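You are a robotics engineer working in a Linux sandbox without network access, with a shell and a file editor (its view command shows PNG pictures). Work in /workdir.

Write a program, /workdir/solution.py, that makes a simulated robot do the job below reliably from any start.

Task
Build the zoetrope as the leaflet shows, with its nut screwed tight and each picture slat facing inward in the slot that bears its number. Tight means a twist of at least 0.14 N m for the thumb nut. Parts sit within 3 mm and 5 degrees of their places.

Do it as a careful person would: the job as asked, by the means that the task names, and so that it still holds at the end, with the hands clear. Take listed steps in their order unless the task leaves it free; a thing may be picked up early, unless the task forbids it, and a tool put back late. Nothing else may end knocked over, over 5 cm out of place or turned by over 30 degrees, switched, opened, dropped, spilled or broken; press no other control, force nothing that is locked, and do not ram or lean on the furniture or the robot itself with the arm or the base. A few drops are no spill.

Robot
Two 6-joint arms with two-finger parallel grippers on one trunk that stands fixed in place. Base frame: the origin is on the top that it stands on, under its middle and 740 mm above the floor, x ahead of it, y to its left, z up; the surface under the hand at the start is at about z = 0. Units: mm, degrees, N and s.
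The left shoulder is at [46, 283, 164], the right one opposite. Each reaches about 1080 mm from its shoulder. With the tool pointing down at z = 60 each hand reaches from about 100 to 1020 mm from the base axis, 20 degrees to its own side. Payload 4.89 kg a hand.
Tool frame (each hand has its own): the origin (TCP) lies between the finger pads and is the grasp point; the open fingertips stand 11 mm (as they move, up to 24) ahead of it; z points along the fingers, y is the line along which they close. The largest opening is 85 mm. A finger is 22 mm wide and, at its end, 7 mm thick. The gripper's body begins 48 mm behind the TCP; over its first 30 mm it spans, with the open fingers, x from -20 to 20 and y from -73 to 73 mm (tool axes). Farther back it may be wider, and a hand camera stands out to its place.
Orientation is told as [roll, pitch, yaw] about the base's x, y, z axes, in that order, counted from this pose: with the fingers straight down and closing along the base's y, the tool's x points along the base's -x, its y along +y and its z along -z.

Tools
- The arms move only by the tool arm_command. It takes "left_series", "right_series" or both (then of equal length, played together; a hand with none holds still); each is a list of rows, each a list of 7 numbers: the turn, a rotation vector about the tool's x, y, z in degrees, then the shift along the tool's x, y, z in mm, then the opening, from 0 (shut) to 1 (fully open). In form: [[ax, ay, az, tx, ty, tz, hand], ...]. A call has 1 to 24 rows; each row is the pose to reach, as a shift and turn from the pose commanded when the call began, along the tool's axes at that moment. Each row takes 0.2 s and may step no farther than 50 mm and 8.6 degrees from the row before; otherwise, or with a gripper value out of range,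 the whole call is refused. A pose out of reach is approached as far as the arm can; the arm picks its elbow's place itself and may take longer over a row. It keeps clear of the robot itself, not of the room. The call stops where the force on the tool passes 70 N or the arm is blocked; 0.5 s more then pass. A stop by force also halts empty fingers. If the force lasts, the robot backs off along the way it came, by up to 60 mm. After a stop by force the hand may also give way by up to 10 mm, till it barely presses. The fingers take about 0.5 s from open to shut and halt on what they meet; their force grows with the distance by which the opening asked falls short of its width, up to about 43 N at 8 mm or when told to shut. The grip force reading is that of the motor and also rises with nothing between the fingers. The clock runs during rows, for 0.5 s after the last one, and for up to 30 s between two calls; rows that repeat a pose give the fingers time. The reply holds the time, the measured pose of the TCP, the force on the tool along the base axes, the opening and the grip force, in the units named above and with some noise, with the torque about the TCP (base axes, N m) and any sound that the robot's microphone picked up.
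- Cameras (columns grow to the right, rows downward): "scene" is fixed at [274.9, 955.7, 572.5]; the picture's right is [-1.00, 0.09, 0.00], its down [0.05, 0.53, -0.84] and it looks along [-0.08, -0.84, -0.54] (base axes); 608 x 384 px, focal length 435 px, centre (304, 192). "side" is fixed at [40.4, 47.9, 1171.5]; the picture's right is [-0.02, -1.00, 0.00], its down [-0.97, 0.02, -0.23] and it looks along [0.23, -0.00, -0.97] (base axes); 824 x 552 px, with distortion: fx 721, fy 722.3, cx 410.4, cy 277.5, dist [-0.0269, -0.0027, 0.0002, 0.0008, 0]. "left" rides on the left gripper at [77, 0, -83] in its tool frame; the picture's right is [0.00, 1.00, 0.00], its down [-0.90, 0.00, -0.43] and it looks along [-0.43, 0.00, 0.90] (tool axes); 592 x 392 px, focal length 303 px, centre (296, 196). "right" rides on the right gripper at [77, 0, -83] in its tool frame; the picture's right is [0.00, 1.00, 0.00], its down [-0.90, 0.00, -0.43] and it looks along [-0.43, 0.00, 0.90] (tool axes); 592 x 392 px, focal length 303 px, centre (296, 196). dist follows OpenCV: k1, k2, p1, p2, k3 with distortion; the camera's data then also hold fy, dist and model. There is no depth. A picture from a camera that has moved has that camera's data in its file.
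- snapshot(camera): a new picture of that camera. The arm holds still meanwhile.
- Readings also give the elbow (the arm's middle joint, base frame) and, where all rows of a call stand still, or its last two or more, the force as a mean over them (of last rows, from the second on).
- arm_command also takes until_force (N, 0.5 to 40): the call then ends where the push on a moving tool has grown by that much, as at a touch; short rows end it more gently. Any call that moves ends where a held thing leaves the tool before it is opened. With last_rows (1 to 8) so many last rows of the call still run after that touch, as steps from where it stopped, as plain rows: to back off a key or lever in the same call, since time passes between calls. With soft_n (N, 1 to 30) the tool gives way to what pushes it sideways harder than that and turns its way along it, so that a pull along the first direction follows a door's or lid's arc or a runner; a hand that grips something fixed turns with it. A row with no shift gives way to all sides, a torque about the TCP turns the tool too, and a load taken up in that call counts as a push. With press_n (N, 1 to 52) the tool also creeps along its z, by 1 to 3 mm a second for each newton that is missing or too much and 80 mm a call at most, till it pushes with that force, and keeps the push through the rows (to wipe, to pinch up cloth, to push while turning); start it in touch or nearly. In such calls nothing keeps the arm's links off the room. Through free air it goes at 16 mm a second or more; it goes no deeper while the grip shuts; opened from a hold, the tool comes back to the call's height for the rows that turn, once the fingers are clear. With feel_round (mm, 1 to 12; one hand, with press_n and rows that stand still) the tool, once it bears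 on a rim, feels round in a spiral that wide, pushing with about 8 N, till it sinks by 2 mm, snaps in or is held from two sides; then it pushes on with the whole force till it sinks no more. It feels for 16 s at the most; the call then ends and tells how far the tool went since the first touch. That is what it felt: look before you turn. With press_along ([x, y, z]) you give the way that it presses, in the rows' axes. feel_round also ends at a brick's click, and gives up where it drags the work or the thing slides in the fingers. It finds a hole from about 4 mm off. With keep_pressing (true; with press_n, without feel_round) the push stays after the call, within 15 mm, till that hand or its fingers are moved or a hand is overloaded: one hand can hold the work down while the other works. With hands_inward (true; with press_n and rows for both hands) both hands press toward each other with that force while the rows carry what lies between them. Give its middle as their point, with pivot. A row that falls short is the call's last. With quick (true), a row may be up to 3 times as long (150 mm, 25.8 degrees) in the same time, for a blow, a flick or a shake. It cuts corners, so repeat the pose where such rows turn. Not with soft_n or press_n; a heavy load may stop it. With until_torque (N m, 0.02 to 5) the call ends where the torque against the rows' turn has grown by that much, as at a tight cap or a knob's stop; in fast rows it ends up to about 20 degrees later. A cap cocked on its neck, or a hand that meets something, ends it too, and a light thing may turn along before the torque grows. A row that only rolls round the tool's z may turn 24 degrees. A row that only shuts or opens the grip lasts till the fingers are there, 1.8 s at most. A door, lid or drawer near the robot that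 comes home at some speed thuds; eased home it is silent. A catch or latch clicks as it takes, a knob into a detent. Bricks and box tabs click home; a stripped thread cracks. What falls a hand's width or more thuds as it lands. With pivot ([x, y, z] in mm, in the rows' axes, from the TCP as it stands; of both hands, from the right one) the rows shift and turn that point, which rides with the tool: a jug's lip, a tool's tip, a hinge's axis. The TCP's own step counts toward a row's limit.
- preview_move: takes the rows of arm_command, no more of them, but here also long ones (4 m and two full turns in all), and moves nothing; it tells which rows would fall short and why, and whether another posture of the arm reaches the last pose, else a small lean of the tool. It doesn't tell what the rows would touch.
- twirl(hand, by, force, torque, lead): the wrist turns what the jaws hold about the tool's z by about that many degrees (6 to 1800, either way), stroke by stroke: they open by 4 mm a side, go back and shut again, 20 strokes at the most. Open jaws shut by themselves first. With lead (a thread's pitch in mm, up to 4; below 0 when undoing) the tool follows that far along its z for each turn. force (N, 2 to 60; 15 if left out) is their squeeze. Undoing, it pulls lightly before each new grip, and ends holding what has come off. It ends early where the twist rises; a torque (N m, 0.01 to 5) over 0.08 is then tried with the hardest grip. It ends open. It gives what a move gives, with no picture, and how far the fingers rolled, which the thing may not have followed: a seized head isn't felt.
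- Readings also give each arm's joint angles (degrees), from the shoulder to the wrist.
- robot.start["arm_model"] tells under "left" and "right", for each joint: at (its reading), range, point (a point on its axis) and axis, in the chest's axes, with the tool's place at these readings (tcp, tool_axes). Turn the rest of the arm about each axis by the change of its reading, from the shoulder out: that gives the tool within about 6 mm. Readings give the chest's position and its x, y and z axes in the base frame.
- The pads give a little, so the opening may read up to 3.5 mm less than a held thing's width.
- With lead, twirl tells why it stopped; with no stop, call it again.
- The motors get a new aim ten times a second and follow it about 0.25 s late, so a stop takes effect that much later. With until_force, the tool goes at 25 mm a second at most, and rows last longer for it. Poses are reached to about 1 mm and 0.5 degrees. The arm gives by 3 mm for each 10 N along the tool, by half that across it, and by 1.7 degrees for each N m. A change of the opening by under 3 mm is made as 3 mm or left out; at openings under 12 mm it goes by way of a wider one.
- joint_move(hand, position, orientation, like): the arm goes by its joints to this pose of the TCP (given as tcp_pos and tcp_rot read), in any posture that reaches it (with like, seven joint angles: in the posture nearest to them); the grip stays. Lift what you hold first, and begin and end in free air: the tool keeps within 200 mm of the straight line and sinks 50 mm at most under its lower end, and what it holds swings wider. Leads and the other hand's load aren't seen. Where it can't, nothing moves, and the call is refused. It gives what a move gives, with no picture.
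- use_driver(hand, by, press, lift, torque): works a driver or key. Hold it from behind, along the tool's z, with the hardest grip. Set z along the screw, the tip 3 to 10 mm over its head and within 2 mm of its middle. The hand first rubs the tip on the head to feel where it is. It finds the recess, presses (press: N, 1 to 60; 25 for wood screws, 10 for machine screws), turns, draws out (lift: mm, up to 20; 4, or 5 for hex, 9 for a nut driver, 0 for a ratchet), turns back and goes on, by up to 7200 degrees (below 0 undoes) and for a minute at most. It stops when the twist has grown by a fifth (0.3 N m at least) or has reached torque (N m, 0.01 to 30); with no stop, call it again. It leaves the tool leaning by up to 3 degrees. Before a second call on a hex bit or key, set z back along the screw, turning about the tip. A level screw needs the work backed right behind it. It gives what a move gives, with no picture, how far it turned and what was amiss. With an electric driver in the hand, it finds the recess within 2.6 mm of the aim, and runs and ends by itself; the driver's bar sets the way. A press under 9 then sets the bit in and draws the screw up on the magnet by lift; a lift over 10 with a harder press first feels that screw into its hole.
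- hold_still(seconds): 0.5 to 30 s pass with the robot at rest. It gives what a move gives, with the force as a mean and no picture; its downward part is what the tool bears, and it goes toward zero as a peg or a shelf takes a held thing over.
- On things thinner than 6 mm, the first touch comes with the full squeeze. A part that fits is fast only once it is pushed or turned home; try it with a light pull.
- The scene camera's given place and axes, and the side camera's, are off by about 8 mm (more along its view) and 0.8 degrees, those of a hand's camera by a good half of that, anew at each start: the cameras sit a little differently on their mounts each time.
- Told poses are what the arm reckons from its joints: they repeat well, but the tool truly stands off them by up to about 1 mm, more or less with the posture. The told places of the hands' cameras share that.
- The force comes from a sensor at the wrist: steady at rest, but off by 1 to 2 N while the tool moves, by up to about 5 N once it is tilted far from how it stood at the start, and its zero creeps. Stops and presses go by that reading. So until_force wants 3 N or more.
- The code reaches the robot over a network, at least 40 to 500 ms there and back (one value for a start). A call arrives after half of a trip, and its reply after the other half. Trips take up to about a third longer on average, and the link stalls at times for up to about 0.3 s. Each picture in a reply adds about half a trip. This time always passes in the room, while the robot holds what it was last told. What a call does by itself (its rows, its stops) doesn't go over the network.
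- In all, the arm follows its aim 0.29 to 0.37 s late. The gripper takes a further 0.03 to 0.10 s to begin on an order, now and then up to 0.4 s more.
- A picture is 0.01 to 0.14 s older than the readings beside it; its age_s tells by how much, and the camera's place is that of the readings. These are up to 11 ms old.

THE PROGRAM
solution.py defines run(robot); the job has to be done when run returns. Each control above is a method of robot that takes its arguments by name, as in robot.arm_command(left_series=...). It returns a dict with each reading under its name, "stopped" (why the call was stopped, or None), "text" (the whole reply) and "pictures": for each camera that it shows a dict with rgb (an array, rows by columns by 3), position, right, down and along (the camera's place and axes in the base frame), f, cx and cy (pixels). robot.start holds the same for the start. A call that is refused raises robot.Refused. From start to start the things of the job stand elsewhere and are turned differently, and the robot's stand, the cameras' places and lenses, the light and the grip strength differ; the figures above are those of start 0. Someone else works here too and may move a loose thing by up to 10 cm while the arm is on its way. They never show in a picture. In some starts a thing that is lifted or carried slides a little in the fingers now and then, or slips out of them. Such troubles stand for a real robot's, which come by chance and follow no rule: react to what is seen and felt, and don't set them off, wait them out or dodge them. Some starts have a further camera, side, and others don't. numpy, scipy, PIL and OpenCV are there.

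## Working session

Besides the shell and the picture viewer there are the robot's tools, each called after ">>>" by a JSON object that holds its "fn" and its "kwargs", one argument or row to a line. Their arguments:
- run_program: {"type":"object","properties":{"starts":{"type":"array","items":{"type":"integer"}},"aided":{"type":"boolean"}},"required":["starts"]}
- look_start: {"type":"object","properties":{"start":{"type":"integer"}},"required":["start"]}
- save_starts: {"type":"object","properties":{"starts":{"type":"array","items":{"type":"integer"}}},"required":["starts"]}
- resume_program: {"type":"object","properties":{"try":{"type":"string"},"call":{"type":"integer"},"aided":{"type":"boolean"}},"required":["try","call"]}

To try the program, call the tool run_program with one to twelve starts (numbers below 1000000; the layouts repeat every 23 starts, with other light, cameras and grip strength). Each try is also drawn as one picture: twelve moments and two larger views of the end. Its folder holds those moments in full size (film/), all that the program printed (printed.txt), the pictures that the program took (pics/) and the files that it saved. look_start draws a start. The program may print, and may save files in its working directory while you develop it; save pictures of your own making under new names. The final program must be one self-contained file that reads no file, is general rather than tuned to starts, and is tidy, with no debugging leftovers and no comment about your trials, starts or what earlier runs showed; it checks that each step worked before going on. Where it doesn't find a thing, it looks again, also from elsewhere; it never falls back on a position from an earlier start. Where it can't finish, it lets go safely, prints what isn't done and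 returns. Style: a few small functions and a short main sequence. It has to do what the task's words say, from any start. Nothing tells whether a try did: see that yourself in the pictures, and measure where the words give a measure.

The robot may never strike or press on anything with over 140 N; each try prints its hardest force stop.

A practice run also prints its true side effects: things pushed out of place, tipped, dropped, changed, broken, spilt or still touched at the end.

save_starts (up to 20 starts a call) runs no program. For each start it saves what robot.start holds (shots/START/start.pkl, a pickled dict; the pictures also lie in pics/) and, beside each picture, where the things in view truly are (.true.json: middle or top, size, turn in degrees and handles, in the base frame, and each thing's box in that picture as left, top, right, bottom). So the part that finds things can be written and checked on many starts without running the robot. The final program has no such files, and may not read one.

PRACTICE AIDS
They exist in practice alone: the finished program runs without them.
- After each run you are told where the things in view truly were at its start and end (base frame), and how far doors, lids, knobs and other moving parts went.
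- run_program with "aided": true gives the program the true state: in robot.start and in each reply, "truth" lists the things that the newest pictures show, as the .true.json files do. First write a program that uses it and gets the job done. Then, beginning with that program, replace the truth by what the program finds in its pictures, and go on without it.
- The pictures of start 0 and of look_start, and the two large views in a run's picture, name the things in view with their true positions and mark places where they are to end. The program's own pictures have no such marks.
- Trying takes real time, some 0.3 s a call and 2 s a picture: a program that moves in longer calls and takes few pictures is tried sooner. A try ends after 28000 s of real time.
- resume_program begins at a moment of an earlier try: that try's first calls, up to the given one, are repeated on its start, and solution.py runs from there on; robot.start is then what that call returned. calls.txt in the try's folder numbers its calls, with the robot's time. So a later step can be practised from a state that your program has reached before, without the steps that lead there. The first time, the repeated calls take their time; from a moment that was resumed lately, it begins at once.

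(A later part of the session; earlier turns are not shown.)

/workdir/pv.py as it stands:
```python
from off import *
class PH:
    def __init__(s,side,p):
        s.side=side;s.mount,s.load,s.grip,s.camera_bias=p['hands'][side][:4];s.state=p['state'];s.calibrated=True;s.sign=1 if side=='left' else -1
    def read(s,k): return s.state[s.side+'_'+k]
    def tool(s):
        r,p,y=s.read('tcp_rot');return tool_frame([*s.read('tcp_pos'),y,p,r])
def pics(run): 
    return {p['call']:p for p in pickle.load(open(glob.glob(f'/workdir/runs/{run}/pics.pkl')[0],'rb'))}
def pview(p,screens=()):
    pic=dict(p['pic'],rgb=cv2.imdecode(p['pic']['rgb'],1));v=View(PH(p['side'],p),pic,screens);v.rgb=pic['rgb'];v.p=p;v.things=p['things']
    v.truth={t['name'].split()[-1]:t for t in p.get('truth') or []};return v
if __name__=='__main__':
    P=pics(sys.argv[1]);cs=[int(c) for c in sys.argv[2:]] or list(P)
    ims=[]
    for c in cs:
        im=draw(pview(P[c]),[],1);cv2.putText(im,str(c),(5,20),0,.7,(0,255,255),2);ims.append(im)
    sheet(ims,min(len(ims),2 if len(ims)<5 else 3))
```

View /workdir/v/a.png

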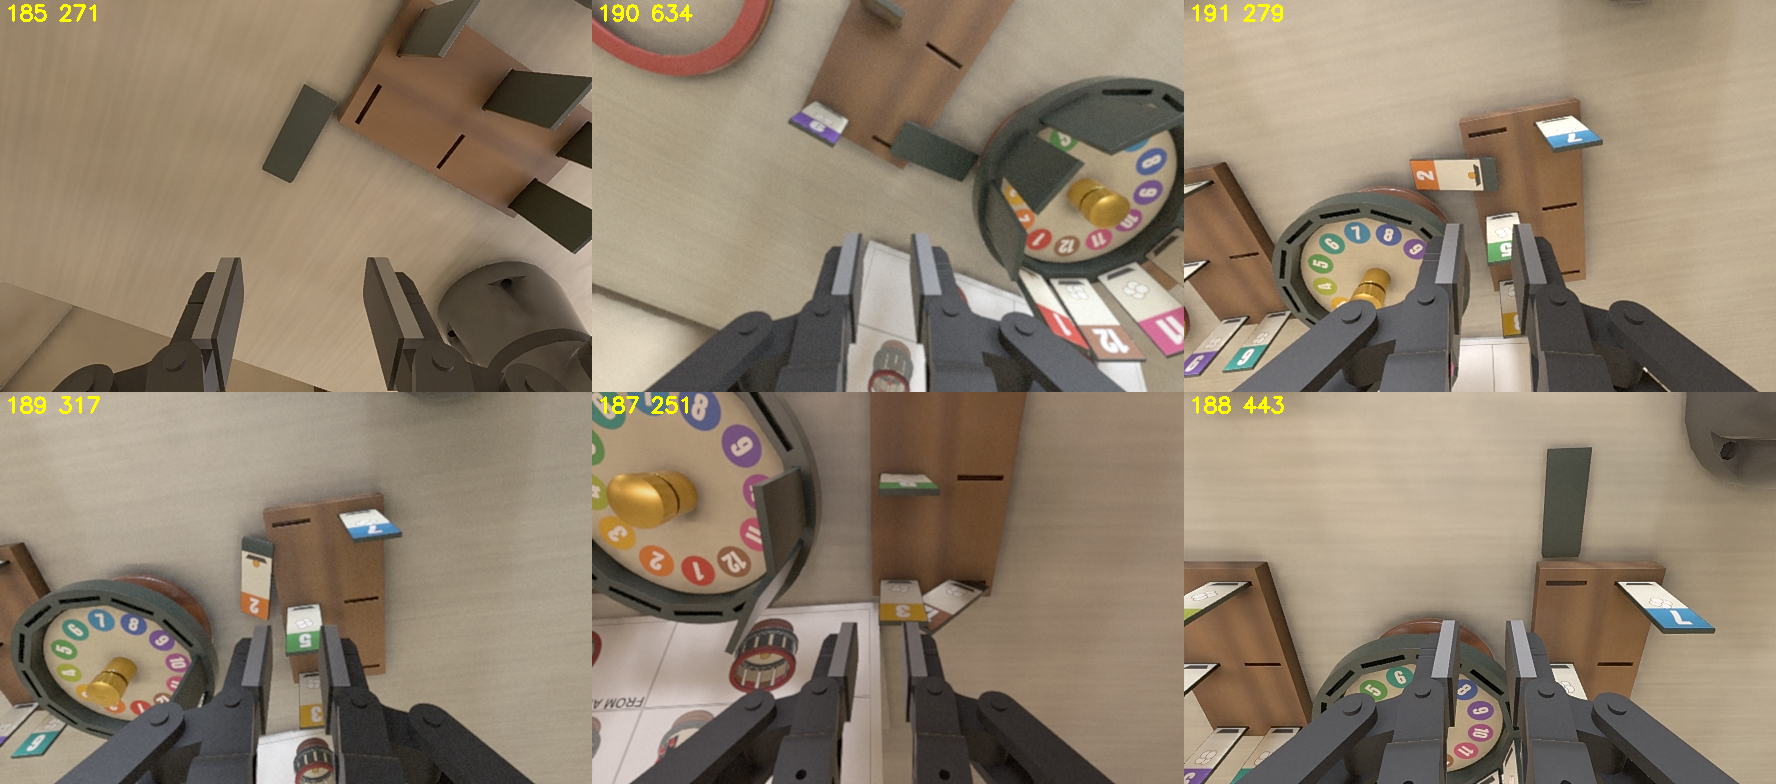

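```bash
cd /workdir && export OMP_NUM_THREADS=1; python3 - <<'E'
import sys; sys.path.insert(0,'/workdir')
from pv import *
P=pics('050_start188');last=None
for c,p in P.items():
    t=[(t['centre'],t['tilt']) for t in p['truth'] or [] if 'slat' in t['name'] and t['centre'][0]>395 and t['centre'][1]>250 and t['centre'][2]<100]
    if t and t!=last and c>270: print(c,t);last=t
E
awk '{n=substr($2,2)+0} n>=300 && n<=400' runs/050_start188/log.txt | grep -E "DROPPED|TROUBLE|found stray|closed [0-9s]|chose (free|put|take|hand|lift)" | cut -c1-150; awk '{n=substr($2,2)+0} n>=560 && n<=640' runs/050_start188/log.txt | grep -E "found stray" | cut -c1-150 | head -3
```

```text
276 [([410.0, 266.0, 53.0], 0), ([410.0, 330.0, 53.0], 0)]
321 [([412.0, 307.0, 51.0], 43)]
387 [([411.0, 307.0, 51.0], 43)]
389 [([412.0, 317.0, 56.0], 28)]
391 [([410.0, 297.0, 37.0], 90)]
600 #309 chose take the slat left [410.3 330.0 92.0 90.0 0.00 0.00] cost 5.69 room 12.0
611 #316 closed 12 4.00 37.3 [0.40 0.30 0.50]
616 #320 DROPPED 12 <[-0.60 4.42 6.44 -1.64 2.62 0.01]> [410.3 329.8] [[[410.0 250.0 55.0] -90.0 25] [[412.0 307.0 51.0] -93.0 43]]
616 #322 TROUBLE Trouble('let go') [0 0]
619 #324 chose take the slat left [410.3 329.8 92.0 90.0 0.00 0.00] cost 5.69 room 12.0
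623 #329 TROUBLE Trouble('slat 12 is not in its rack') [0 0]
629 #336 found stray <[412.0 306.3 51.1 -0.70 2.83 41.6]> tipped 0.79 TRUE [[[410.0 250.0 55.0] -90.0 25] [[412.0 307.0 51.0] -93.0 43]]
629 #338 TROUBLE Trouble('there is no way to take the slat') [0 0]
644 #345 found stray <[412.9 306.2 50.4 -0.89 2.90 41.5]> tipped 0.79 TRUE [[[410.0 250.0 55.0] -90.0 25] [[412.0 307.0 51.0] -93.0 43]]
644 #347 TROUBLE Trouble('there is no way to take the slat') [0 0]
661 #354 found stray <[412.3 305.9 51.4 -1.01 2.39 41.0]> tipped 0.76 TRUE [[[410.0 250.0 55.0] -90.0 25] [[412.0 307.0 51.0] -93.0 43]]
661 #356 TROUBLE Trouble('there is no way to take the slat') [0 0]
677 #363 found stray <[412.9 306.3 50.0 -0.74 3.19 41.8]> tipped 0.77 TRUE [[[410.0 250.0 55.0] -90.0 25] [[412.0 307.0 51.0] -93.0 43]]
677 #365 TROUBLE Trouble('there is no way to take the slat') [0 0]
693 #372 found stray <[412.2 306.3 51.2 -0.74 2.64 41.5]> tipped 0.79 TRUE [[[410.0 250.0 55.0] -90.0 25] [[412.0 307.0 51.0] -93.0 43]]
693 #374 TROUBLE Trouble('there is no way to take the slat') [0 0]
710 #381 found stray <[411.2 249.4 54.7 -0.63 -0.34 23.1]> tipped 0.76 TRUE [[[410.0 250.0 55.0] -90.0 25] [[412.0 307.0 51.0] -93.0 43]]
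710 #382 chose take the slat left [410.9 241.6 92.1 89.3 6.92 -0.34] cost 65.1 room 2.37
727 #386 closed 12 4.00 38.0 [-2.40 0.30 0.50]
743 #398 chose take the slat right [315.4 -45.9 92.0 89.9 0.00 0.00] cost 3.47 room 12.0
959 #585 found stray <[410.7 297.1 34.9 -0.78 1.21 88.6]> tipped 0.61 TRUE [[[410.0 297.0 37.0] 180.0 90]]
979 #594 found stray <[557.4 283.1 18.5 -110.2 -29.5 7.03]> False 0.40 TRUE [[[410.0 297.0 37.0] 180.0 90]]
1018 #604 found stray <[396.6 297.6 44.8 -90.3 -1.55 14.7]> False 0.33 TRUE [[[410.0 297.0 37.0] 180.0 90]]
```

```bash
cd /workdir && ls && wc -l src/*.py && cat build.py && cat src/p1*.py
```

```text
build.py
dbg.py
drops.py
ed.py
exp.py
exp2.py
exp3.py
exp_common.py
lean.py
lf.py
lib0.py
lib1.py
meas.py
mont.py
ob.py
off.py
pics
pv.py
resume.py
runs
shots
solution.py
src
src_before_fallen
src_v35
src_v43
st.py
sta.py
start0
t1.py
t2.py
t3.py
t4.py
t5.py
tl.py
tp.py
tp2.py
v
   68 src/collect.py
   60 src/debug.py
   92 src/p1_geometry.py
  161 src/p2_models.py
  204 src/p3_vision.py
  122 src/p4_hand.py
  189 src/p5_bench.py
  665 src/p6_job.py
   47 src/p7_main.py
 1608 total
import sys,glob,ast
src=''.join(open(f).read() for f in sorted(glob.glob('/workdir/src/p[0-9]_*.py')))
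if 'final' in sys.argv:
    drop=set()
    for n in ast.walk(ast.parse(src)):
        if isinstance(n,ast.Expr) and isinstance(n.value,ast.Call) and getattr(n.value.func,'id','')=='note': drop|=set(range(n.lineno,n.end_lineno+1))
    src=''.join(l for i,l in enumerate(src.splitlines(True),1) if i not in drop)
else:
    src+=open('/workdir/src/debug.py').read()
    for f in sys.argv[1:]: src+=open(f).read()
compile(src,'solution.py','exec');open('/workdir/solution.py','w').write(src);print(len(src.splitlines()),'lines')
"""Builds the zoetrope: collar, drum and thumb nut on the spindle, twelve slats in their slots, hoop on top.

Only the hand cameras are used. Parts are found by matching edge models to the pictures.
Units: mm, degrees, N. A hand's pose is [x, y, z, yaw, pitch, roll]; a frame is a 4 x 4 matrix.
"""
import heapq
from collections import namedtuple
from copy import copy
from functools import partial
from itertools import product

import cv2
import numpy as np
from numpy.linalg import inv, norm
from scipy.optimize import linear_sum_assignment
from scipy.spatial.transform import Rotation


class Trouble(Exception):
    """A step did not work."""


# ---------------------------------------------------------------- geometry

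DOWN = np.diag([-1.0, 1.0, -1.0, 1.0])


def frame(x=0, y=0, z=0, yaw=0, pitch=0, roll=0):
    matrix = np.eye(4)
    matrix[:3, :3] = Rotation.from_euler("ZYX", [yaw, pitch, roll], degrees=True).as_matrix()
    matrix[:3, 3] = x, y, z
    return matrix


def tool_frame(pose):
    return frame(*pose) @ DOWN


def carry(matrix, points):
    return points @ matrix[:3, :3].T + matrix[:3, 3]


def wrap(angle):
    return (angle + 180) % 360 - 180


def yaw_of(matrix):
    return np.degrees(np.arctan2(matrix[1, 0], matrix[0, 0]))


def tilt_of(matrix):
    return np.degrees(np.arccos(np.clip(matrix[2, 2], -1, 1)))


def apart(a, b):
    return norm(a[:3, 3] - b[:3, 3])


def raised(pose, height):
    return pose + [0, 0, height, 0, 0, 0]


def box(x, y, z, radius=0):
    """A solid as (frame, half sizes, radius of its upright edges), from three spans."""
    spans = np.array([x, y, z], float)
    return frame(*spans.mean(1)), np.ptp(spans, axis=1) / 2, radius


def cylinder(radius, z):
    return box((-radius, radius), (-radius, radius), z, radius)


def placed(matrix, solids):
    return [(matrix @ local, half, radius) for local, half, radius in solids]


def corners(solid):
    matrix, half, radius = solid
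    angle = np.radians(np.arange(9, 360, 18))
    out = np.column_stack([np.cos(angle), np.sin(angle)])
    rim = np.sign(out) * (half[:2] - radius) + radius * out
    return carry(matrix, np.array([(x, y, z) for x, y in rim for z in (-half[2], half[2])]))


def distance(solid, points):
    """How far the nearest of the points is from the solid; below zero inside it."""
    matrix, half, radius = solid
    x, y, z = (np.abs((points - matrix[:3, 3]) @ matrix[:3, :3]) - half + [radius, radius, 0]).T
    side = np.hypot(np.maximum(x, 0), np.maximum(y, 0)) + np.minimum(np.maximum(x, y), 0) - radius
    return np.min(np.hypot(np.maximum(side, 0), np.maximum(z, 0)) + np.minimum(np.maximum(side, z), 0))
```

```bash
cd /workdir && cat src/p2*.py src/p3*.py
```

```text
# ---------------------------------------------------------------- what the parts look like

COLOURS = np.log([(.93, .33, .33), (.97, .53, .27), (1.04, .81, .26), (.75, .86, .34), (.36, .72, .42),
                  (.26, .74, .82), (.24, .56, .90), (.34, .47, 1.08), (.54, .41, 1.04), (.75, .36, .85),
                  (.94, .39, .67), (.64, .45, .37)])  # of the numbers 1 to 12, against cream
# A tint weighs the step in log colour from inside an edge to outside it; a clear edge gives 1 or more.
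DARK, BROWN, RED = np.array([1., 1., 1.]), np.array([-3., 3.7, 0.]), np.array([-2., 2., 0.])
BRASS, STEEL, SLATE = np.array([0., -2.5, 2.5]), np.array([7., 0., -7.]), np.array([2.5, 0., -1.])


def edge(points, along, outward, tint, wall=0):
    """Rows of [point, tangent, outward normal, tint, height of the wall below that may stand in its way]."""
    columns = np.broadcast_arrays(points, along, outward, tint)
    return np.column_stack([*columns, np.full(len(points), wall)]).astype(float)


def ring(radius, z, tint, count=48, wall=0, at=(0, 0), inward=False):
    angle = 2 * np.pi * (np.arange(count) + .5) / count
    out = np.column_stack([np.cos(angle), np.sin(angle), 0 * angle])
    return edge(radius * out + [*at, z], np.cross([0, 0, 1], out), -out if inward else out, tint, wall)


def line(a, b, outward, tint, count, wall=0):
    a, b = np.array(a, float), np.array(b, float)
    return edge(a + np.outer((np.arange(count) + 1) / (count + 1), b - a), (b - a) / norm(b - a), outward, tint, wall)


def rectangle(x, y, z, tint, counts, wall=0):
    return np.vstack([line((s * x, -y, z), (s * x, y, z), (s, 0, 0), tint, counts[0], wall) for s in (-1, 1)]
                     + [line((-x, s * y, z), (x, s * y, z), (0, s, 0), tint, counts[1], wall) for s in (-1, 1)])


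def turned(edges, matrix):
    turn = matrix[:3, :3].T
    return np.hstack([carry(matrix, edges[:, :3]), edges[:, 3:6] @ turn, edges[:, 6:9] @ turn, edges[:, 9:]])


def against_cream(number):
    colour = COLOURS[number - 1]
    return -2.5 * colour / (colour @ colour)


def hue(number):
    """A tint that gives 1 for that number's colour and 0 for any grey."""
    colour = COLOURS[number - 1] - COLOURS[number - 1].mean()
    return colour / (colour @ colour)


def slot(number, radius=86, z=6):
    """In the drum's frame: where that number's slat stands, its x pointing outward."""
    return frame(yaw=30 - 30 * number) @ frame(radius, 0, z)


def drum_edges():
    discs = [turned(ring(12.1, 0, against_cream(n), 16), slot(n, 57.25)) for n in range(1, 13)]
    slots = [turned(rectangle(2.2, 18.3, 0, DARK, (5, 1)), slot(n, 86.3, 19.6)) for n in range(1, 13)]
    return np.vstack(discs + slots)


def band_edge(tint, count):
    """Where a slat's coloured band meets the cream field below it."""
    return line((-2, -17.5, 65.7), (-2, 17.5, 65.7), (0, 0, -1), tint, count)


def slat_edges(number=None):
    """The picture side, which faces -x."""
    band = against_cream(number) if number else np.array([.7, 1., 1.])
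    parts = [band_edge(band, 10), line((-2, -17.5, 94), (-2, 17.5, 94), (0, 0, 1), -DARK - (band - band.mean()), 10)]
    for s in (-1, 1):
        parts.append(line((-2, s * 17.5, 65.7), (-2, s * 17.5, 94), (0, s, 0), band.mean() - band, 8))
        parts.append(line((-2, s * 17.5, 22), (-2, s * 17.5, 65.7), (0, s, 0), -DARK, 12))
    return np.vstack(parts)


# A stray is a slat that has fallen over. Its frame lies in the middle of its underside.
LYING = frame(z=2, pitch=90) @ frame(z=-47.5)  # the slat's frame in it, face up and its top toward +x
STRAY_OUTLINE = rectangle(47.5, 18, 4, SLATE, (8, 14), wall=4)


def stray_picture(number):
    parts = [band_edge(against_cream(number), 8), line((-2, -17.5, 94), (-2, 17.5, 94), (0, 0, 1), -hue(number), 4)]
    for s in (-1, 1):
        parts.append(line((-2, s * 17.5, 65.7), (-2, s * 17.5, 94), (0, s, 0), -hue(number), 5))
        parts.append(line((-2, s * 17.5, 22), (-2, s * 17.5, 65.7), (0, s, 0), -DARK, 5))
    return np.vstack([turned(np.vstack(parts), LYING), STRAY_OUTLINE[STRAY_OUTLINE[:, 0] < -33]])


EDGES = {
    "foot": ring(74.7, 9, BROWN, 96, wall=2),
    "collar": np.vstack([ring(18.3, 14, STEEL, 32), ring(5.2, 14, DARK, 16)]),
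    "nut": ring(15, 16.5, BRASS, 32, wall=13),
    "drum": drum_edges(),
    "hoop": np.vstack([ring(96.8, 19.5, RED, 64, wall=21), ring(81.2, 21, RED, 64, wall=4, inward=True)]),
    "rack": rectangle(109, 57.5, 20, BROWN, (12, 22), wall=20),
}
RACK_SLOTS = [frame(x, y, 5) for x in (-95, 0, 95) for y in (-32, 32)]
RACK_FRONT = np.vstack([EDGES["rack"]] + [turned(slat_edges()[::2], place) for place in RACK_SLOTS])
DRUM_OUTLINE = np.vstack([ring(96, 19.6, DARK, 36, wall=19.6), ring(74, 6, -DARK, 36), ring(14, 26, BRASS, 8, wall=20)])


# ---------------------------------------------------------------- what takes up room

def points_of(*edges):
    return np.vstack(edges)[:, :3]


def rings(*circles, at=(0, 0)):
    return points_of(*(ring(radius, z, DARK, int(radius * .7) + 4, at=at) for radius, z in circles))


def grid(*axes):
    return np.array(np.meshgrid(*axes), float).reshape(3, -1).T


SURFACE = {
    "foot": rings((75, 11), (60, 20), (42, 30), (24, 38), (24, 50), *((5, z) for z in range(58, 101, 7))),
    "collar": rings((18, 14), (18, 5)),
    "nut": rings((15, 16), (15, 5), (4, 19)),
    "drum": rings((96, 20), (96, 10), (96, 0), (78, 20), (14, 26)),
    "hoop": rings((97, 20), (97, 0), (80, 20), (80, 0)),
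    "rack": np.vstack([points_of(rectangle(109, 57.5, 20, DARK, (14, 28))),
                       grid(np.linspace(-109, 109, 13), np.linspace(-57.5, 57.5, 7), [20])]),
    "slat": np.vstack([grid([-2, 2], range(-18, 19, 6), [0, 95]), grid([-2, 2], [-18, 18], range(7, 95, 8))]),
}
SOLID = {
    "foot": [cylinder(75, (0, 20)), cylinder(24, (0, 50)), cylinder(5, (0, 100))],
    "collar": [cylinder(18, (0, 14))], "nut": [cylinder(15, (0, 19))],
    "drum": [cylinder(96, (0, 20))], "hoop": [cylinder(97, (0, 20))],
    "rack": [box((-109, 109), (-57.5, 57.5), (0, 20))], "slat": [box((-2, 2), (-18, 18), (0, 95))],
}
SURFACE["stray"], SOLID["stray"] = carry(LYING, SURFACE["slat"]), placed(LYING, SOLID["slat"])
STRAY_SWEEP = box((-47.5, 47.5), (-18, 18), (4, 26))  # what stands in here stops a sliding stray
FIXTURES = np.vstack([
    grid(range(-45, 76, 10), range(-35, 36, 10), range(5, 116, 22)),  # the camera mast's clamp
    rings((50, 10), (50, 30), *((30, z) for z in range(130, 500, 20))),  # the mast
    *(rings(*((78, z) for z in range(10, 250, 25)), at=(60, y)) for y in (-420, 420)),  # the arms' bases
])
LEAFLET_SIDE = grid([450], range(-350, 431, 20), range(0, 261, 20)) @ [[1, 0, 0], [0, 1, 0], [.6, 0, 1]]
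HAND_BODY = [box((-20, 20), (-73, 73), (-78, -48)), cylinder(44, (-140, -78)), cylinder(58, (-300, -140)),
             box((-65, -30), (-25, 25), (-125, -80)), box((30, 94), (-16, 16), (-104, -70))]
SHOULDER = cylinder(80, (0, 210))


def fingers(gap):
    half = gap / 2
    tip = finger_tip(gap)
    return [box((-x, x), (side * inner, side * outer), z) for side in (-1, 1) for x, inner, outer, z in (
        (11, half, half + 8, (tip - 38, tip)), (11, half, half + 15, (tip - 45, tip - 18)),
        (18, half, half + 24, (-48, tip - 38)), (18, half, half / 2 + 48, (-48, tip / 2 - 44)))]


def finger_tip(gap):
    """How far ahead of the TCP the fingertips stand at that opening."""
    return np.sqrt(57 ** 2 - (gap / 2 - 7) ** 2) - 33.2


def kind_of(name):
    """Slats go by their numbers, other things by their names."""
    return "slat" if isinstance(name, int) else name.split()[-1]


# ---------------------------------------------------------------- seeing

CAMERA = frame(76.84, 0, -83.14, 90, 0, -25.55)  # in the tool's frame
MOUNT_PLAY = np.array([5, 5, 7, .5, .5, .5])  # how far a camera may sit off, in its own axes
ON_TABLE = np.array([20, 20, 0, 10, 0, 0])  # how far a fit may move a thing: x, y, z, yaw, pitch, roll


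class View:
    """A hand camera's picture in log colour, with a mask of what is hidden."""

    def __init__(self, hand, picture, screens):
        self.hand, self.focal = hand, picture["f"]
        self.centre = np.array([picture["cx"], picture["cy"]]) - .5
        axes = Rotation.from_matrix(np.transpose([picture[k] for k in ("right", "down", "along")])).as_matrix()
        self.tool = hand.tool()
        self.tool[:3, :3] = axes @ CAMERA[:3, :3].T
        self.image = np.log(cv2.GaussianBlur(picture["rgb"].astype(np.float32), (0, 0), .7) + 6)
        self.fingers = self.mask(placed(self.tool, fingers(hand.read("finger_gap"))))
        self.hidden = self.fingers | self.mask(screens)

    def unscreened(self):
        """The same picture, for what isn't behind the slats."""
        view = copy(self)
        view.hidden = self.fingers
        return view

    def eye(self):
        return (self.tool @ CAMERA @ self.hand.mount)[:3, 3]

    def project(self, points, mount=None):
        local = carry(inv(self.tool @ CAMERA @ (self.hand.mount if mount is None else mount)), points)
        return self.focal * local[..., :2] / np.maximum(local[..., 2:], 5) + self.centre

    def mask(self, solids):
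        mask = np.zeros(self.image.shape[:2], np.uint8)
        for solid in solids:
            cv2.fillConvexPoly(mask, cv2.convexHull(self.project(corners(solid)).round().astype(np.int32)), 1)
        mask[[0, -1]] = mask[:, [0, -1]] = 1
        return cv2.dilate(mask, np.ones((7, 7), np.uint8)) > 0

    def lookup(self, table, pixels):
        column, row = np.moveaxis(pixels.round().astype(int), -1, 0)
        return table[np.clip(row, 0, table.shape[0] - 1), np.clip(column, 0, table.shape[1] - 1)]

    def sample(self, pixels):
        return cv2.remap(self.image, pixels.astype(np.float32), None, cv2.INTER_LINEAR, borderMode=cv2.BORDER_REPLICATE)

    def colour(self, points):
        """The median log colour at those of the points that show, or None."""
        pixels = self.project(points)
        shown = ~self.lookup(self.hidden, pixels)
        return np.median(self.lookup(self.image, pixels[shown]), 0) if shown.mean() > .5 else None


def outline(edges, eye):
    """The edges' points as seen from the eye: where a wall faces it, the foot of that wall."""
    facing = ((eye[..., None, :] - edges[:, :3]) * edges[:, 6:9]).sum(-1) > 0
    return edges[:, :3] - (facing * edges[:, 12])[..., None] * [0, 0, 1]


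def scan(view, edges, base, shifts, width):
    """For each shift of the base frame, the share of the edges that the picture bears out."""
    edges = turned(edges, base)
    points = outline(edges, view.eye() - shifts) + shifts[:, None]
    inner, outer = (view.project(points + side * width * edges[:, 6:9]) for side in (-1, 1))
    shown = ~view.lookup(view.hidden, inner) & ~view.lookup(view.hidden, outer)
    step = ((view.lookup(view.image, outer) - view.lookup(view.image, inner)) * edges[:, 9:12]).sum(-1)
    return (np.clip(step, -.5, 1) * shown).sum(1) / np.maximum(shown.sum(1), .5 * len(edges))


def search(view, edges, base, span, step, yaws=(0,), allowed=None):
    """The best matching frame within a span (x, y) of the base frame, and its score."""
    axes = [np.arange(-reach, reach + .1, step) for reach in span]
    shifts = np.array(np.meshgrid(*axes, [0])).reshape(3, -1).T
    if allowed:
        shifts = shifts[allowed(shifts + base[:3, 3])]
    best = -1, base
    for yaw in yaws:
        for part in np.array_split(shifts, len(shifts) // 2000 + 1) if len(shifts) else ():
            scores = scan(view, edges, base @ frame(yaw=yaw), part, max(1.5, .9 * step))
            if scores.max() > best[0]:
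                best = scores.max(), frame(*part[scores.argmax()]) @ base @ frame(yaw=yaw)
    return best


def match(view, edges, matrix, reach):
    """Pairs each visible model point with the clearest fitting edge within reach (pixels) along its normal."""
    points = outline(edges, carry(inv(matrix), view.eye()))
    pixels, ahead, beyond = (view.project(carry(matrix, points + shift)) for shift in (0, edges[:, 3:6], edges[:, 6:9]))
    along = (ahead - pixels) / norm(ahead - pixels, axis=1, keepdims=True)
    normal = along[:, ::-1] * [-1, 1]
    normal *= np.sign(((beyond - pixels) * normal).sum(1, keepdims=True))
    offsets = np.arange(-reach - 1, reach + 1.1, .25)
    across = pixels[:, None] + offsets[:, None] * normal[:, None]
    profile = sum(view.sample(across + side * along[:, None]) for side in (-1, 0, 1)) / 3
    slope = ((profile[:, 8:] - profile[:, :-8]) * edges[:, None, 9:12]).sum(-1)
    peak = np.clip(slope.argmax(1), 1, slope.shape[1] - 2)
    before, top, after = (slope[np.arange(len(peak)), peak + k] for k in (-1, 0, 1))
    offset = offsets[4:][peak] + .125 * (before - after) / np.minimum(before - 2 * top + after, -1e-6)
    shown = ~view.lookup(view.hidden, pixels)
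    good = shown & (top > .25) & (top >= before) & (top >= after)
    return points[good], (pixels + offset[:, None] * normal)[good], normal[good], shown.sum()


def fit(views, edges, start, freedom, reach=6, tune=False):
    """Moves a model from its start until it lies on edges within reach (pixels); with tune, the camera's mount too.

    Returns the frame and the share of the visible model points that lie on an edge.
    """
    hand = views[0].hand
    scale = np.r_[freedom, MOUNT_PLAY * tune]
    free = np.flatnonzero(scale)
    state = np.zeros(12)

    def misses(state, pairs):
        matrix, mount = start @ frame(*state[:6]), frame(*state[6:]) if tune else hand.mount
        return np.concatenate([((view.project(carry(matrix, points), mount) - pixels) * normals).sum(1)
                               for view, (points, pixels, normals, _) in zip(views, pairs)])

    for reach in [r for r in (20, 14, 10, 6, 4, 2.5, 2) if r <= reach]:
        if tune:
            hand.mount = frame(*state[6:])
        pairs = [match(view, edges, start @ frame(*state[:6]), reach) for view in views]
        for _ in range(4):
            miss = misses(state, pairs)
            slopes = np.transpose([(misses(state + .01 * np.eye(12)[k], pairs) - miss) / .01 for k in free])
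            weighted = slopes.T / (1 + (miss / (reach / 4)) ** 2)
            prior = scale[free] ** -2.0
            state[free] -= np.linalg.solve(weighted @ slopes + np.diag(prior), weighted @ miss + prior * state[free])
    if tune:
        hand.mount = frame(*state[6:])
    shown = max(sum(pair[3] for pair in pairs), .3 * len(edges) * len(views))
    return start @ frame(*state[:6]), (np.abs(misses(state, pairs)) < 1).sum() / shown


def unlikeness(colour):
    """How far a log colour, taken against cream, is from each number's colour."""
    difference = colour - COLOURS
    return norm(difference - .7 * difference.mean(1, keepdims=True), axis=1)


def number_drum(view, drum):
    """Turns the drum's frame by whole slots until each disc has its number's colour."""
    cream = view.colour(carry(drum, ring(36, 6, DARK)[:, :3]))
    discs = [view.colour(carry(drum @ slot(n, 57.25), ring(10, 0, DARK, 16)[:, :3])) for n in range(1, 13)]
    costs = np.r_[0, np.full(11, .6)]  # on scant evidence the numbering stays
    for k, colour in enumerate(discs):
        if colour is not None and cream is not None:
            costs += np.roll(np.minimum(unlikeness(colour - cream), .6), -k)
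    return drum @ frame(yaw=30 * costs.argmin())


def band_colour(view, slat):
    def patch(ys, zs):
        return view.colour(carry(slat, np.array([(-2, y, z) for y in ys for z in zs])))
    band, cream = (patch((-14, -12, 12, 14), zs) for zs in (range(70, 91, 4), range(48, 63, 3)))
    return None if band is None or cream is None else band - cream


def band_hue(views, slat, number):
    """How much of that number's hue shows where the slat's band should be."""
    colours = [colour for view in views for colour in [band_colour(view, slat)] if colour is not None]
    return np.mean(colours, 0) @ hue(number) if colours else 0


def see_tipped(views, number, slat):
    """The frame of a slat near that one which has tipped sideways but still stands, and how sure that is."""
    middle = frame(z=47.5)
    edges = turned(stray_picture(number), inv(LYING @ middle))
    starts = [(*search(view, turned(edges, frame(roll=roll)), frame(*(slat @ middle)[:2, 3], height, yaw_of(slat)),
                       (39, 120), 3, (-10, 0, 10)), roll)
              for view in views for roll in range(-120, 121, 10) if roll for height in (25, 40, 55)]
    fits = [fit(views, edges, start @ frame(roll=roll), np.full(6, 20), 10)
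            for _, start, roll in sorted(starts, key=lambda start: -start[0])[:12]]
    standing = [(tipped, support) for found, support in fits for tipped in [found @ inv(middle)]
                if abs(tipped[2, 0]) < .2 and tilt_of(tipped) > 6 and carry(tipped, SURFACE["slat"])[:, 2].min() > -8]
    return max(standing, key=lambda found: found[1], default=(slat, 0))


def fit_stray(views, number, start):
    """From a rough frame: how sure it is that the slat lies there, its frame, and whether it lies face up."""
    found, support = fit(views, STRAY_OUTLINE, fit(views, STRAY_OUTLINE, start, np.full(6, 20))[0], np.full(6, 20))
    for end in (found, found @ frame(yaw=180)):
        if band_hue(views, end @ LYING, number) > .45:
            found, support = fit(views, stray_picture(number), end, np.full(6, 20))
            return support + .15, found, True
    return support, found, False


def see_stray(views, number, place):
    """The best such fit round a place: flat ones are tried first, then ever steeper ones."""
    fits = []
    for slope, height in ((0, 12), (25, 35), (-25, 35), (50, 50), (-50, 50)):
        for view, edges in product(views, (STRAY_OUTLINE, stray_picture(number))):
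            start = search(view, turned(edges[::2], frame(pitch=slope)), frame(*place[:2, 3], height), (140, 140), 4,
                           range(0, 360, 8), lambda points: ~view.lookup(view.hidden, view.project(points)))[1]
            fits.append(fit_stray(views, number, start @ frame(pitch=slope)))
            note("stray", slope, fits[-1][2], fits[-1][1], fits[-1][0])
        best = max(fits, key=lambda found: found[0])
        if best[0] > .75:
            break
    return best
```

```bash
cd /workdir && cat src/p4*.py src/p5*.py
```

```text
# ---------------------------------------------------------------- moving

def waypoints(start, poses, step, turn):
    """Poses along straight lines, no more than step (mm) and turn (degrees) apart."""
    path = []
    for pose in poses:
        change = pose - start
        count = int(max(1, np.ceil(norm(change[:3]) / step), np.ceil(np.abs(change[3:]).sum() / turn)))
        path += [start + change * (k + 1) / count for k in range(count)]
        start = pose
    return path


class Hand:
    """One arm with its gripper and camera. Both hands share the newest readings, and where each load slipped."""

    def __init__(self, robot, side, readings, slips):
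        self.robot, self.side, self.readings, self.slips = robot, side, readings, slips
        self.sign = 1 if side == "left" else -1
        self.base = np.array([60, 420 * self.sign, 164])
        self.rest = np.array([520, 350, 380, 0, 0, 0] if side == "left" else [450, -300, 380, 0, 0, 0], float)
        self.mount, self.calibrated = np.eye(4), False  # how the camera sits off its usual place
        self.gap = 85  # the opening asked for
        self.load = self.grip = None  # what it holds, and that thing's frame in the tool's

    def read(self, name):
        return self.readings[f"{self.side}_{name}"]

    def pose(self):
        """The measured pose; its yaw counts whole turns as the last joint does."""
        roll, pitch, yaw = self.read("tcp_rot")
        joints = self.read("joint angles")
        turned_to = self.sign * (joints[6] - joints[0])
        return np.array([*self.read("tcp_pos"), turned_to + wrap(yaw - turned_to), pitch, roll])

    def tool(self):
        return tool_frame(self.pose())

    def heading(self, tool):
        """Where the arm points, seen from above, with the tool in that frame."""
        x, y, _ = carry(tool, np.array([0, 0, -242])) - self.base
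        return np.degrees(np.arctan2(y, x) + self.sign * np.arcsin(127 / max(np.hypot(x, y), 127)))

    def pose_for(self, tool):
        """The pose of a tool frame, with the yaw that the last joint can take."""
        yaw, pitch, roll = Rotation.from_matrix((tool @ DOWN)[:3, :3]).as_euler("ZYX", degrees=True)
        heading = self.heading(tool)
        return np.array([*tool[:3, 3], heading + wrap(yaw - heading), pitch, roll])

    def twist(self, pose):
        return abs(pose[3] - self.heading(tool_frame(pose)))

    def width(self):
        """The widest that the fingers will stand on the next move."""
        return max(self.gap, self.read("finger_gap"))

    def solids(self, pose, gap):
        tool = tool_frame(pose)
        shoulder = frame(*self.base, self.heading(tool) - 90 * self.sign, 90)
        return placed(tool, fingers(gap) + HAND_BODY), placed(shoulder, [SHOULDER])

    def rows(self, origin, path):
        rows = [np.zeros(7)]
        for pose in path:
            step = inv(tool_frame(origin)) @ tool_frame(pose)
            turn = Rotation.from_matrix(step[:3, :3]).as_rotvec(degrees=True)
            if norm(turn - rows[-1][:3]) > 180:  # the same turn, counted on past half a turn
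                turn -= 360 * turn / norm(turn)
            rows.append(np.r_[turn, step[:3, 3], self.gap / 85])
        return {f"{self.side}_series": [row.tolist() for row in rows[1:]]}

    def call(self, control, **arguments):
        reply = getattr(self.robot, control)(**arguments)
        self.readings.update(reply)
        return reply["stopped"]

    def reaches(self, poses):
        rows = self.rows(self.pose(), waypoints(self.pose(), poses, 400, 80))
        return "every row is in reach" in self.robot.preview_move(**rows)["text"]

    def move(self, *poses, step=45):
        """Through free air, a step (mm) to a row; anything else is trouble."""
        origin = self.pose()
        path = waypoints(origin, poses, step, 8.4)
        for part in (path[first:first + 20] for first in range(0, len(path), 20)):
            stopped = self.call("arm_command", **self.rows(origin, part))
            origin = part[-1]
            self.check_load()
            if stopped:
                raise Trouble(f"the {self.side} arm stopped: {stopped}")
        if np.abs(self.pose() - poses[-1]).max() > 5:
            raise Trouble(f"the {self.side} arm fell short of its aim")

    def feel(self, pose, force, step=10):
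        """Slowly toward a pose; True if it touched something on the way."""
        path = waypoints(self.pose(), [pose], step, 4)
        stopped = self.call("arm_command", **self.rows(self.pose(), path), until_force=force)
        note("feel", self.side, self.pose() - pose, self.read("ft_force"), stopped)
        self.check_load()
        return bool(stopped)

    def stay(self, **manner):
        return self.call("arm_command", **self.rows(self.pose(), [self.pose()] * 3), **manner)

    def set_gap(self, gap):
        self.gap = gap
        self.stay()

    def release(self, gap):
        self.load = self.grip = None
        self.set_gap(gap)

    def holds(self, name):
        return abs(self.read("finger_gap") - GRIPS[kind_of(name)].width) < 2.5

    def check_load(self):
        if self.load and not self.holds(self.load):
            name, self.load = self.load, None
            self.slips[name] = self.tool()
            raise Trouble(f"the {kind_of(name)} slipped out of the fingers")


# ---------------------------------------------------------------- the bench: where things are, and how to get there

Grip = namedtuple("Grip", "width opening")  # the fingers' gap when they hold it, and when they pass it
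GRIPS = {"collar": Grip(35, 52), "nut": Grip(29.5, 44), "drum": Grip(27.5, 48), "hoop": Grip(16.5, 40),
         "slat": Grip(4, 20), "stray": Grip(35.5, 47)}
ROUGH = dict(EDGES, foot=EDGES["foot"][::3], drum=DRUM_OUTLINE, hoop=EDGES["hoop"][::2])
LOOKOUTS = {"left": [(420, 300, 380, 0, 25), (330, 90, 330, 0, 25), (360, 330, 350, -70, 20), (300, 60, 300, -150, 10)],
            "right": [(420, -170, 380, 0, 25), (330, 50, 330, 0, 25), (360, -280, 350, 70, 20), (300, 0, 300, 150, 10)]}


class Bench:
    def __init__(self, robot):
        self.robot = robot
        readings, self.slips = dict(robot.start), {}
        self.hands = self.left, self.right = [Hand(robot, side, readings, self.slips) for side in ("left", "right")]
        self.things = {}  # name: frame; of a thing in a hand, where it was taken from
        self.built = []  # the parts that are put together
        self.missing = None  # the slat that is not in its rack

    def put(self, name, matrix):
        """Notes where a thing is; what is built moves as one."""
        if name in self.built:
            shift = matrix @ inv(self.things[name])
            self.things.update({part: shift @ self.things[part] for part in self.built})
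        self.things[name] = matrix

    def holder(self, name):
        return next((hand for hand in self.hands if hand.load == name), None)

    def standing(self, ignore=()):
        return [(kind_of(name), matrix) for name, matrix in self.things.items()
                if name not in (*ignore, self.missing) and not self.holder(name)]

    def other(self, hand):
        return self.right if hand is self.left else self.left

    def surfaces(self, ignore=()):
        return np.vstack([[9999, 0, 0]] + [carry(matrix, SURFACE[kind]) for kind, matrix in self.standing(ignore)])

    def fixtures(self):
        """What else to keep clear of; where a stray lies on the leaflet's side, that side begins beyond it."""
        beyond = carry(self.things.get("stray", np.eye(4)), SURFACE["stray"])[:, 0].max() - LEAFLET_SIDE[0, 0]
        return np.vstack([FIXTURES, LEAFLET_SIDE + [max(beyond, 0), 0, 0]])

    def clearance(self, hand, poses, gap=None, ignore=(), lifts=(0,)):
        """The least room that the hand, its load and the arm's shoulder have at these poses, raised by each lift."""
        things = self.surfaces(ignore)
        everything = np.vstack([things, self.fixtures()])
        least = np.inf
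        for pose in (raised(pose, lift) for pose in poses for lift in lifts):
            body, shoulder = hand.solids(pose, hand.width() if gap is None else gap)
            body += placed(tool_frame(pose) @ hand.grip, SOLID[kind_of(hand.load)]) if hand.load else []
            near = np.vstack([[9999, 0, 0], everything[norm(everything - pose[:3], axis=1) < 260]])
            least = min(least, distance(shoulder[0], things), *(distance(solid, near) for solid in body))
        return least

    def route(self, hand, target):
        """Up, across and down: the lowest way with room to spare, or at least as much as it begins with; else None."""
        start, best = hand.pose(), None
        for lift in range(0, 300, 25):
            height = max(start[2], target[2]) + lift
            ends = [raised(pose, height - pose[2]) for pose in (start, target)]
            room = self.clearance(hand, waypoints(ends[0], ends, 20, 15))
            if best is None or room > best[0] + 3:
                best = room, ends
            if room > 22 or height > 330:
                break
        if best[0] > 3 or best[0] > self.clearance(hand, best[1][:1]) - 1:
            return [end for end, pose in zip(best[1], (start, target)) if end[2] > pose[2] + 1] + [target]

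    def go(self, hand, target):
        way = self.route(hand, target)
        if way is None:
            raise Trouble(f"there is no clear way for the {hand.side} hand")
        hand.move(*way)

    def park(self, hand):
        if norm(hand.pose()[:3] - hand.rest[:3]) > 10:
            self.go(hand, np.r_[hand.rest[:4], hand.pose()[4:] if hand.load else (0, 0)])

    def make_way(self, hand):
        if self.other(hand).load != "stray":
            self.park(self.other(hand))

    def travel(self, hand, target):
        self.make_way(hand)
        self.go(hand, target)

    def choose(self, options, room, what):
        """The cheapest of (cost, hand, poses, ...) that has room and is in reach; tight ones count as dearer."""
        queue = [(option[0], k, None, option) for k, option in enumerate(options)
                 if all(option[1].twist(pose) < 166 for pose in option[2])]
        heapq.heapify(queue)
        while queue:
            cost, k, space, option = heapq.heappop(queue)
            hand, poses = option[1:3]
            if space is None:
                space = room(hand, poses)
                if space > 2:
                    heapq.heappush(queue, (cost + 3 * max(0, 12 - space), k, space, option))
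                continue
            self.make_way(hand)
            if self.route(hand, raised(poses[0], 100)) and hand.reaches([raised(poses[0], 100), *poses]):
                note("chose", what, hand.side, poses[0], "cost", cost, "room", space)
                return option[1:]
            note("unreachable", hand.side, poses)
        raise Trouble(f"there is no way to {what}")

    def look(self, hand):
        picture = self.robot.snapshot(camera=hand.side)["pictures"][hand.side]
        slats = [placed(matrix, SOLID[kind])[0] for kind, matrix in self.standing() if kind == "slat"]
        return View(hand, picture, slats)

    def look_from(self, hand, poses):
        """A picture from the first of these poses that will do."""
        options = [(5 * k, hand, [hand.pose_for(tool_frame(pose))]) for k, pose in enumerate(poses)]
        _, (pose,) = self.choose(options, self.clearance, "get a view")
        self.travel(hand, pose)
        return self.look(hand)

    def measure(self, view, name, span=40):
        """Updates a thing's frame from a picture, if it shows near where it was; tells whether it did."""
        kind, found = kind_of(name), self.things[name]
        if kind == "slat":
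            found, support = fit([view.unscreened()], slat_edges(name), found, [5, 5, 0, 0, 0, 0])
        else:
            found = search(view, ROUGH[kind], found, (span, span), 3)[1]
            found = search(view, ROUGH[kind], found, (3, 3), 1)[1]
            if kind == "drum":
                found = number_drum(view, search(view, EDGES[kind], found, (2, 2), 2, range(-14, 16, 2))[1])
            freedom = [20, 20, 0 if view.hand.calibrated else 10, 10 * (kind == "drum"), 0, 0]
            found, support = fit([view], EDGES[kind], found, freedom, 6 if view.hand.calibrated else 20)
            found[2, 3] = self.things[name][2, 3]
        note("measure", name, view.hand.side, found, "support", support, "moved", apart(found, self.things[name]))
        if support > .4:
            self.put(name, found)
        return support > .4

    def spot(self, view, name):
        """Looks for a thing all over the table in one picture; tells whether it is there."""
        kind, built = kind_of(name), name in self.built
        taken = [(matrix, SOLID[other][0]) for other, matrix in self.standing(self.built if built else [name])
                 if other in ("drum", "rack", "foot")]

        def allowed(points):
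            free = (points[:, 0] < 520) & (np.abs(points[:, 1]) < 680)
            for matrix, (_, half, radius) in taken:
                local = np.abs(carry(inv(matrix), points)[:, :2])
                free &= norm(local, axis=1) > radius if radius else (local > half[:2]).any(1)
            return free & (np.sign(points[:, 1] - 85) == view.hand.sign if kind == "rack" else True)

        step = {"collar": 3, "nut": 4, "rack": 6}.get(kind, 5)
        middle = frame(290, view.eye()[1], self.things[name][2, 3] if built else 0)
        yaws = range(-20, 21, 5) if kind == "rack" else (0,)
        score, found = search(view, ROUGH[kind], middle, (250, 420), step, yaws, allowed)
        note("spot", name, view.hand.side, found, score)
        if score > {"collar": .72, "nut": .8}.get(kind, .6):
            self.put(name, found)
            return True
        return False

    def find(self, name, hands):
        """Looks for a thing from one lookout after another."""
        if kind_of(name) == "slat":
            self.missing = name
            raise Trouble(f"slat {name} is not in its rack")
        for poses in zip(*(LOOKOUTS[hand.side] for hand in hands)):
            for hand, pose in zip(hands, poses):
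                if self.spot(self.look_from(hand, [np.r_[pose, 0]]), name):
                    return
        raise Trouble(f"the {name} is nowhere to be seen")

    def nearest_hands(self, name, loads=()):
        """The hands that are free or hold one of these loads, the one on the thing's side first."""
        side = self.things[name][1, 3] - 40
        return sorted((hand for hand in self.hands if hand.load in (None, *loads)), key=lambda hand: -hand.sign * side)

    def inspect(self, hand, name, viewpoints):
        """Measures a thing from close by, searching for it if it is no longer there; returns the picture."""
        for _ in range(3):
            before = self.things[name]
            view = self.look_from(hand, viewpoints(before))
            if not self.measure(view, name):
                self.find(name, sorted(self.nearest_hands(name, ["nut"]), key=lambda other: other is not hand))
            elif apart(before, self.things[name]) < 25:
                return view
        raise Trouble(f"the {name} can't be made out")
```

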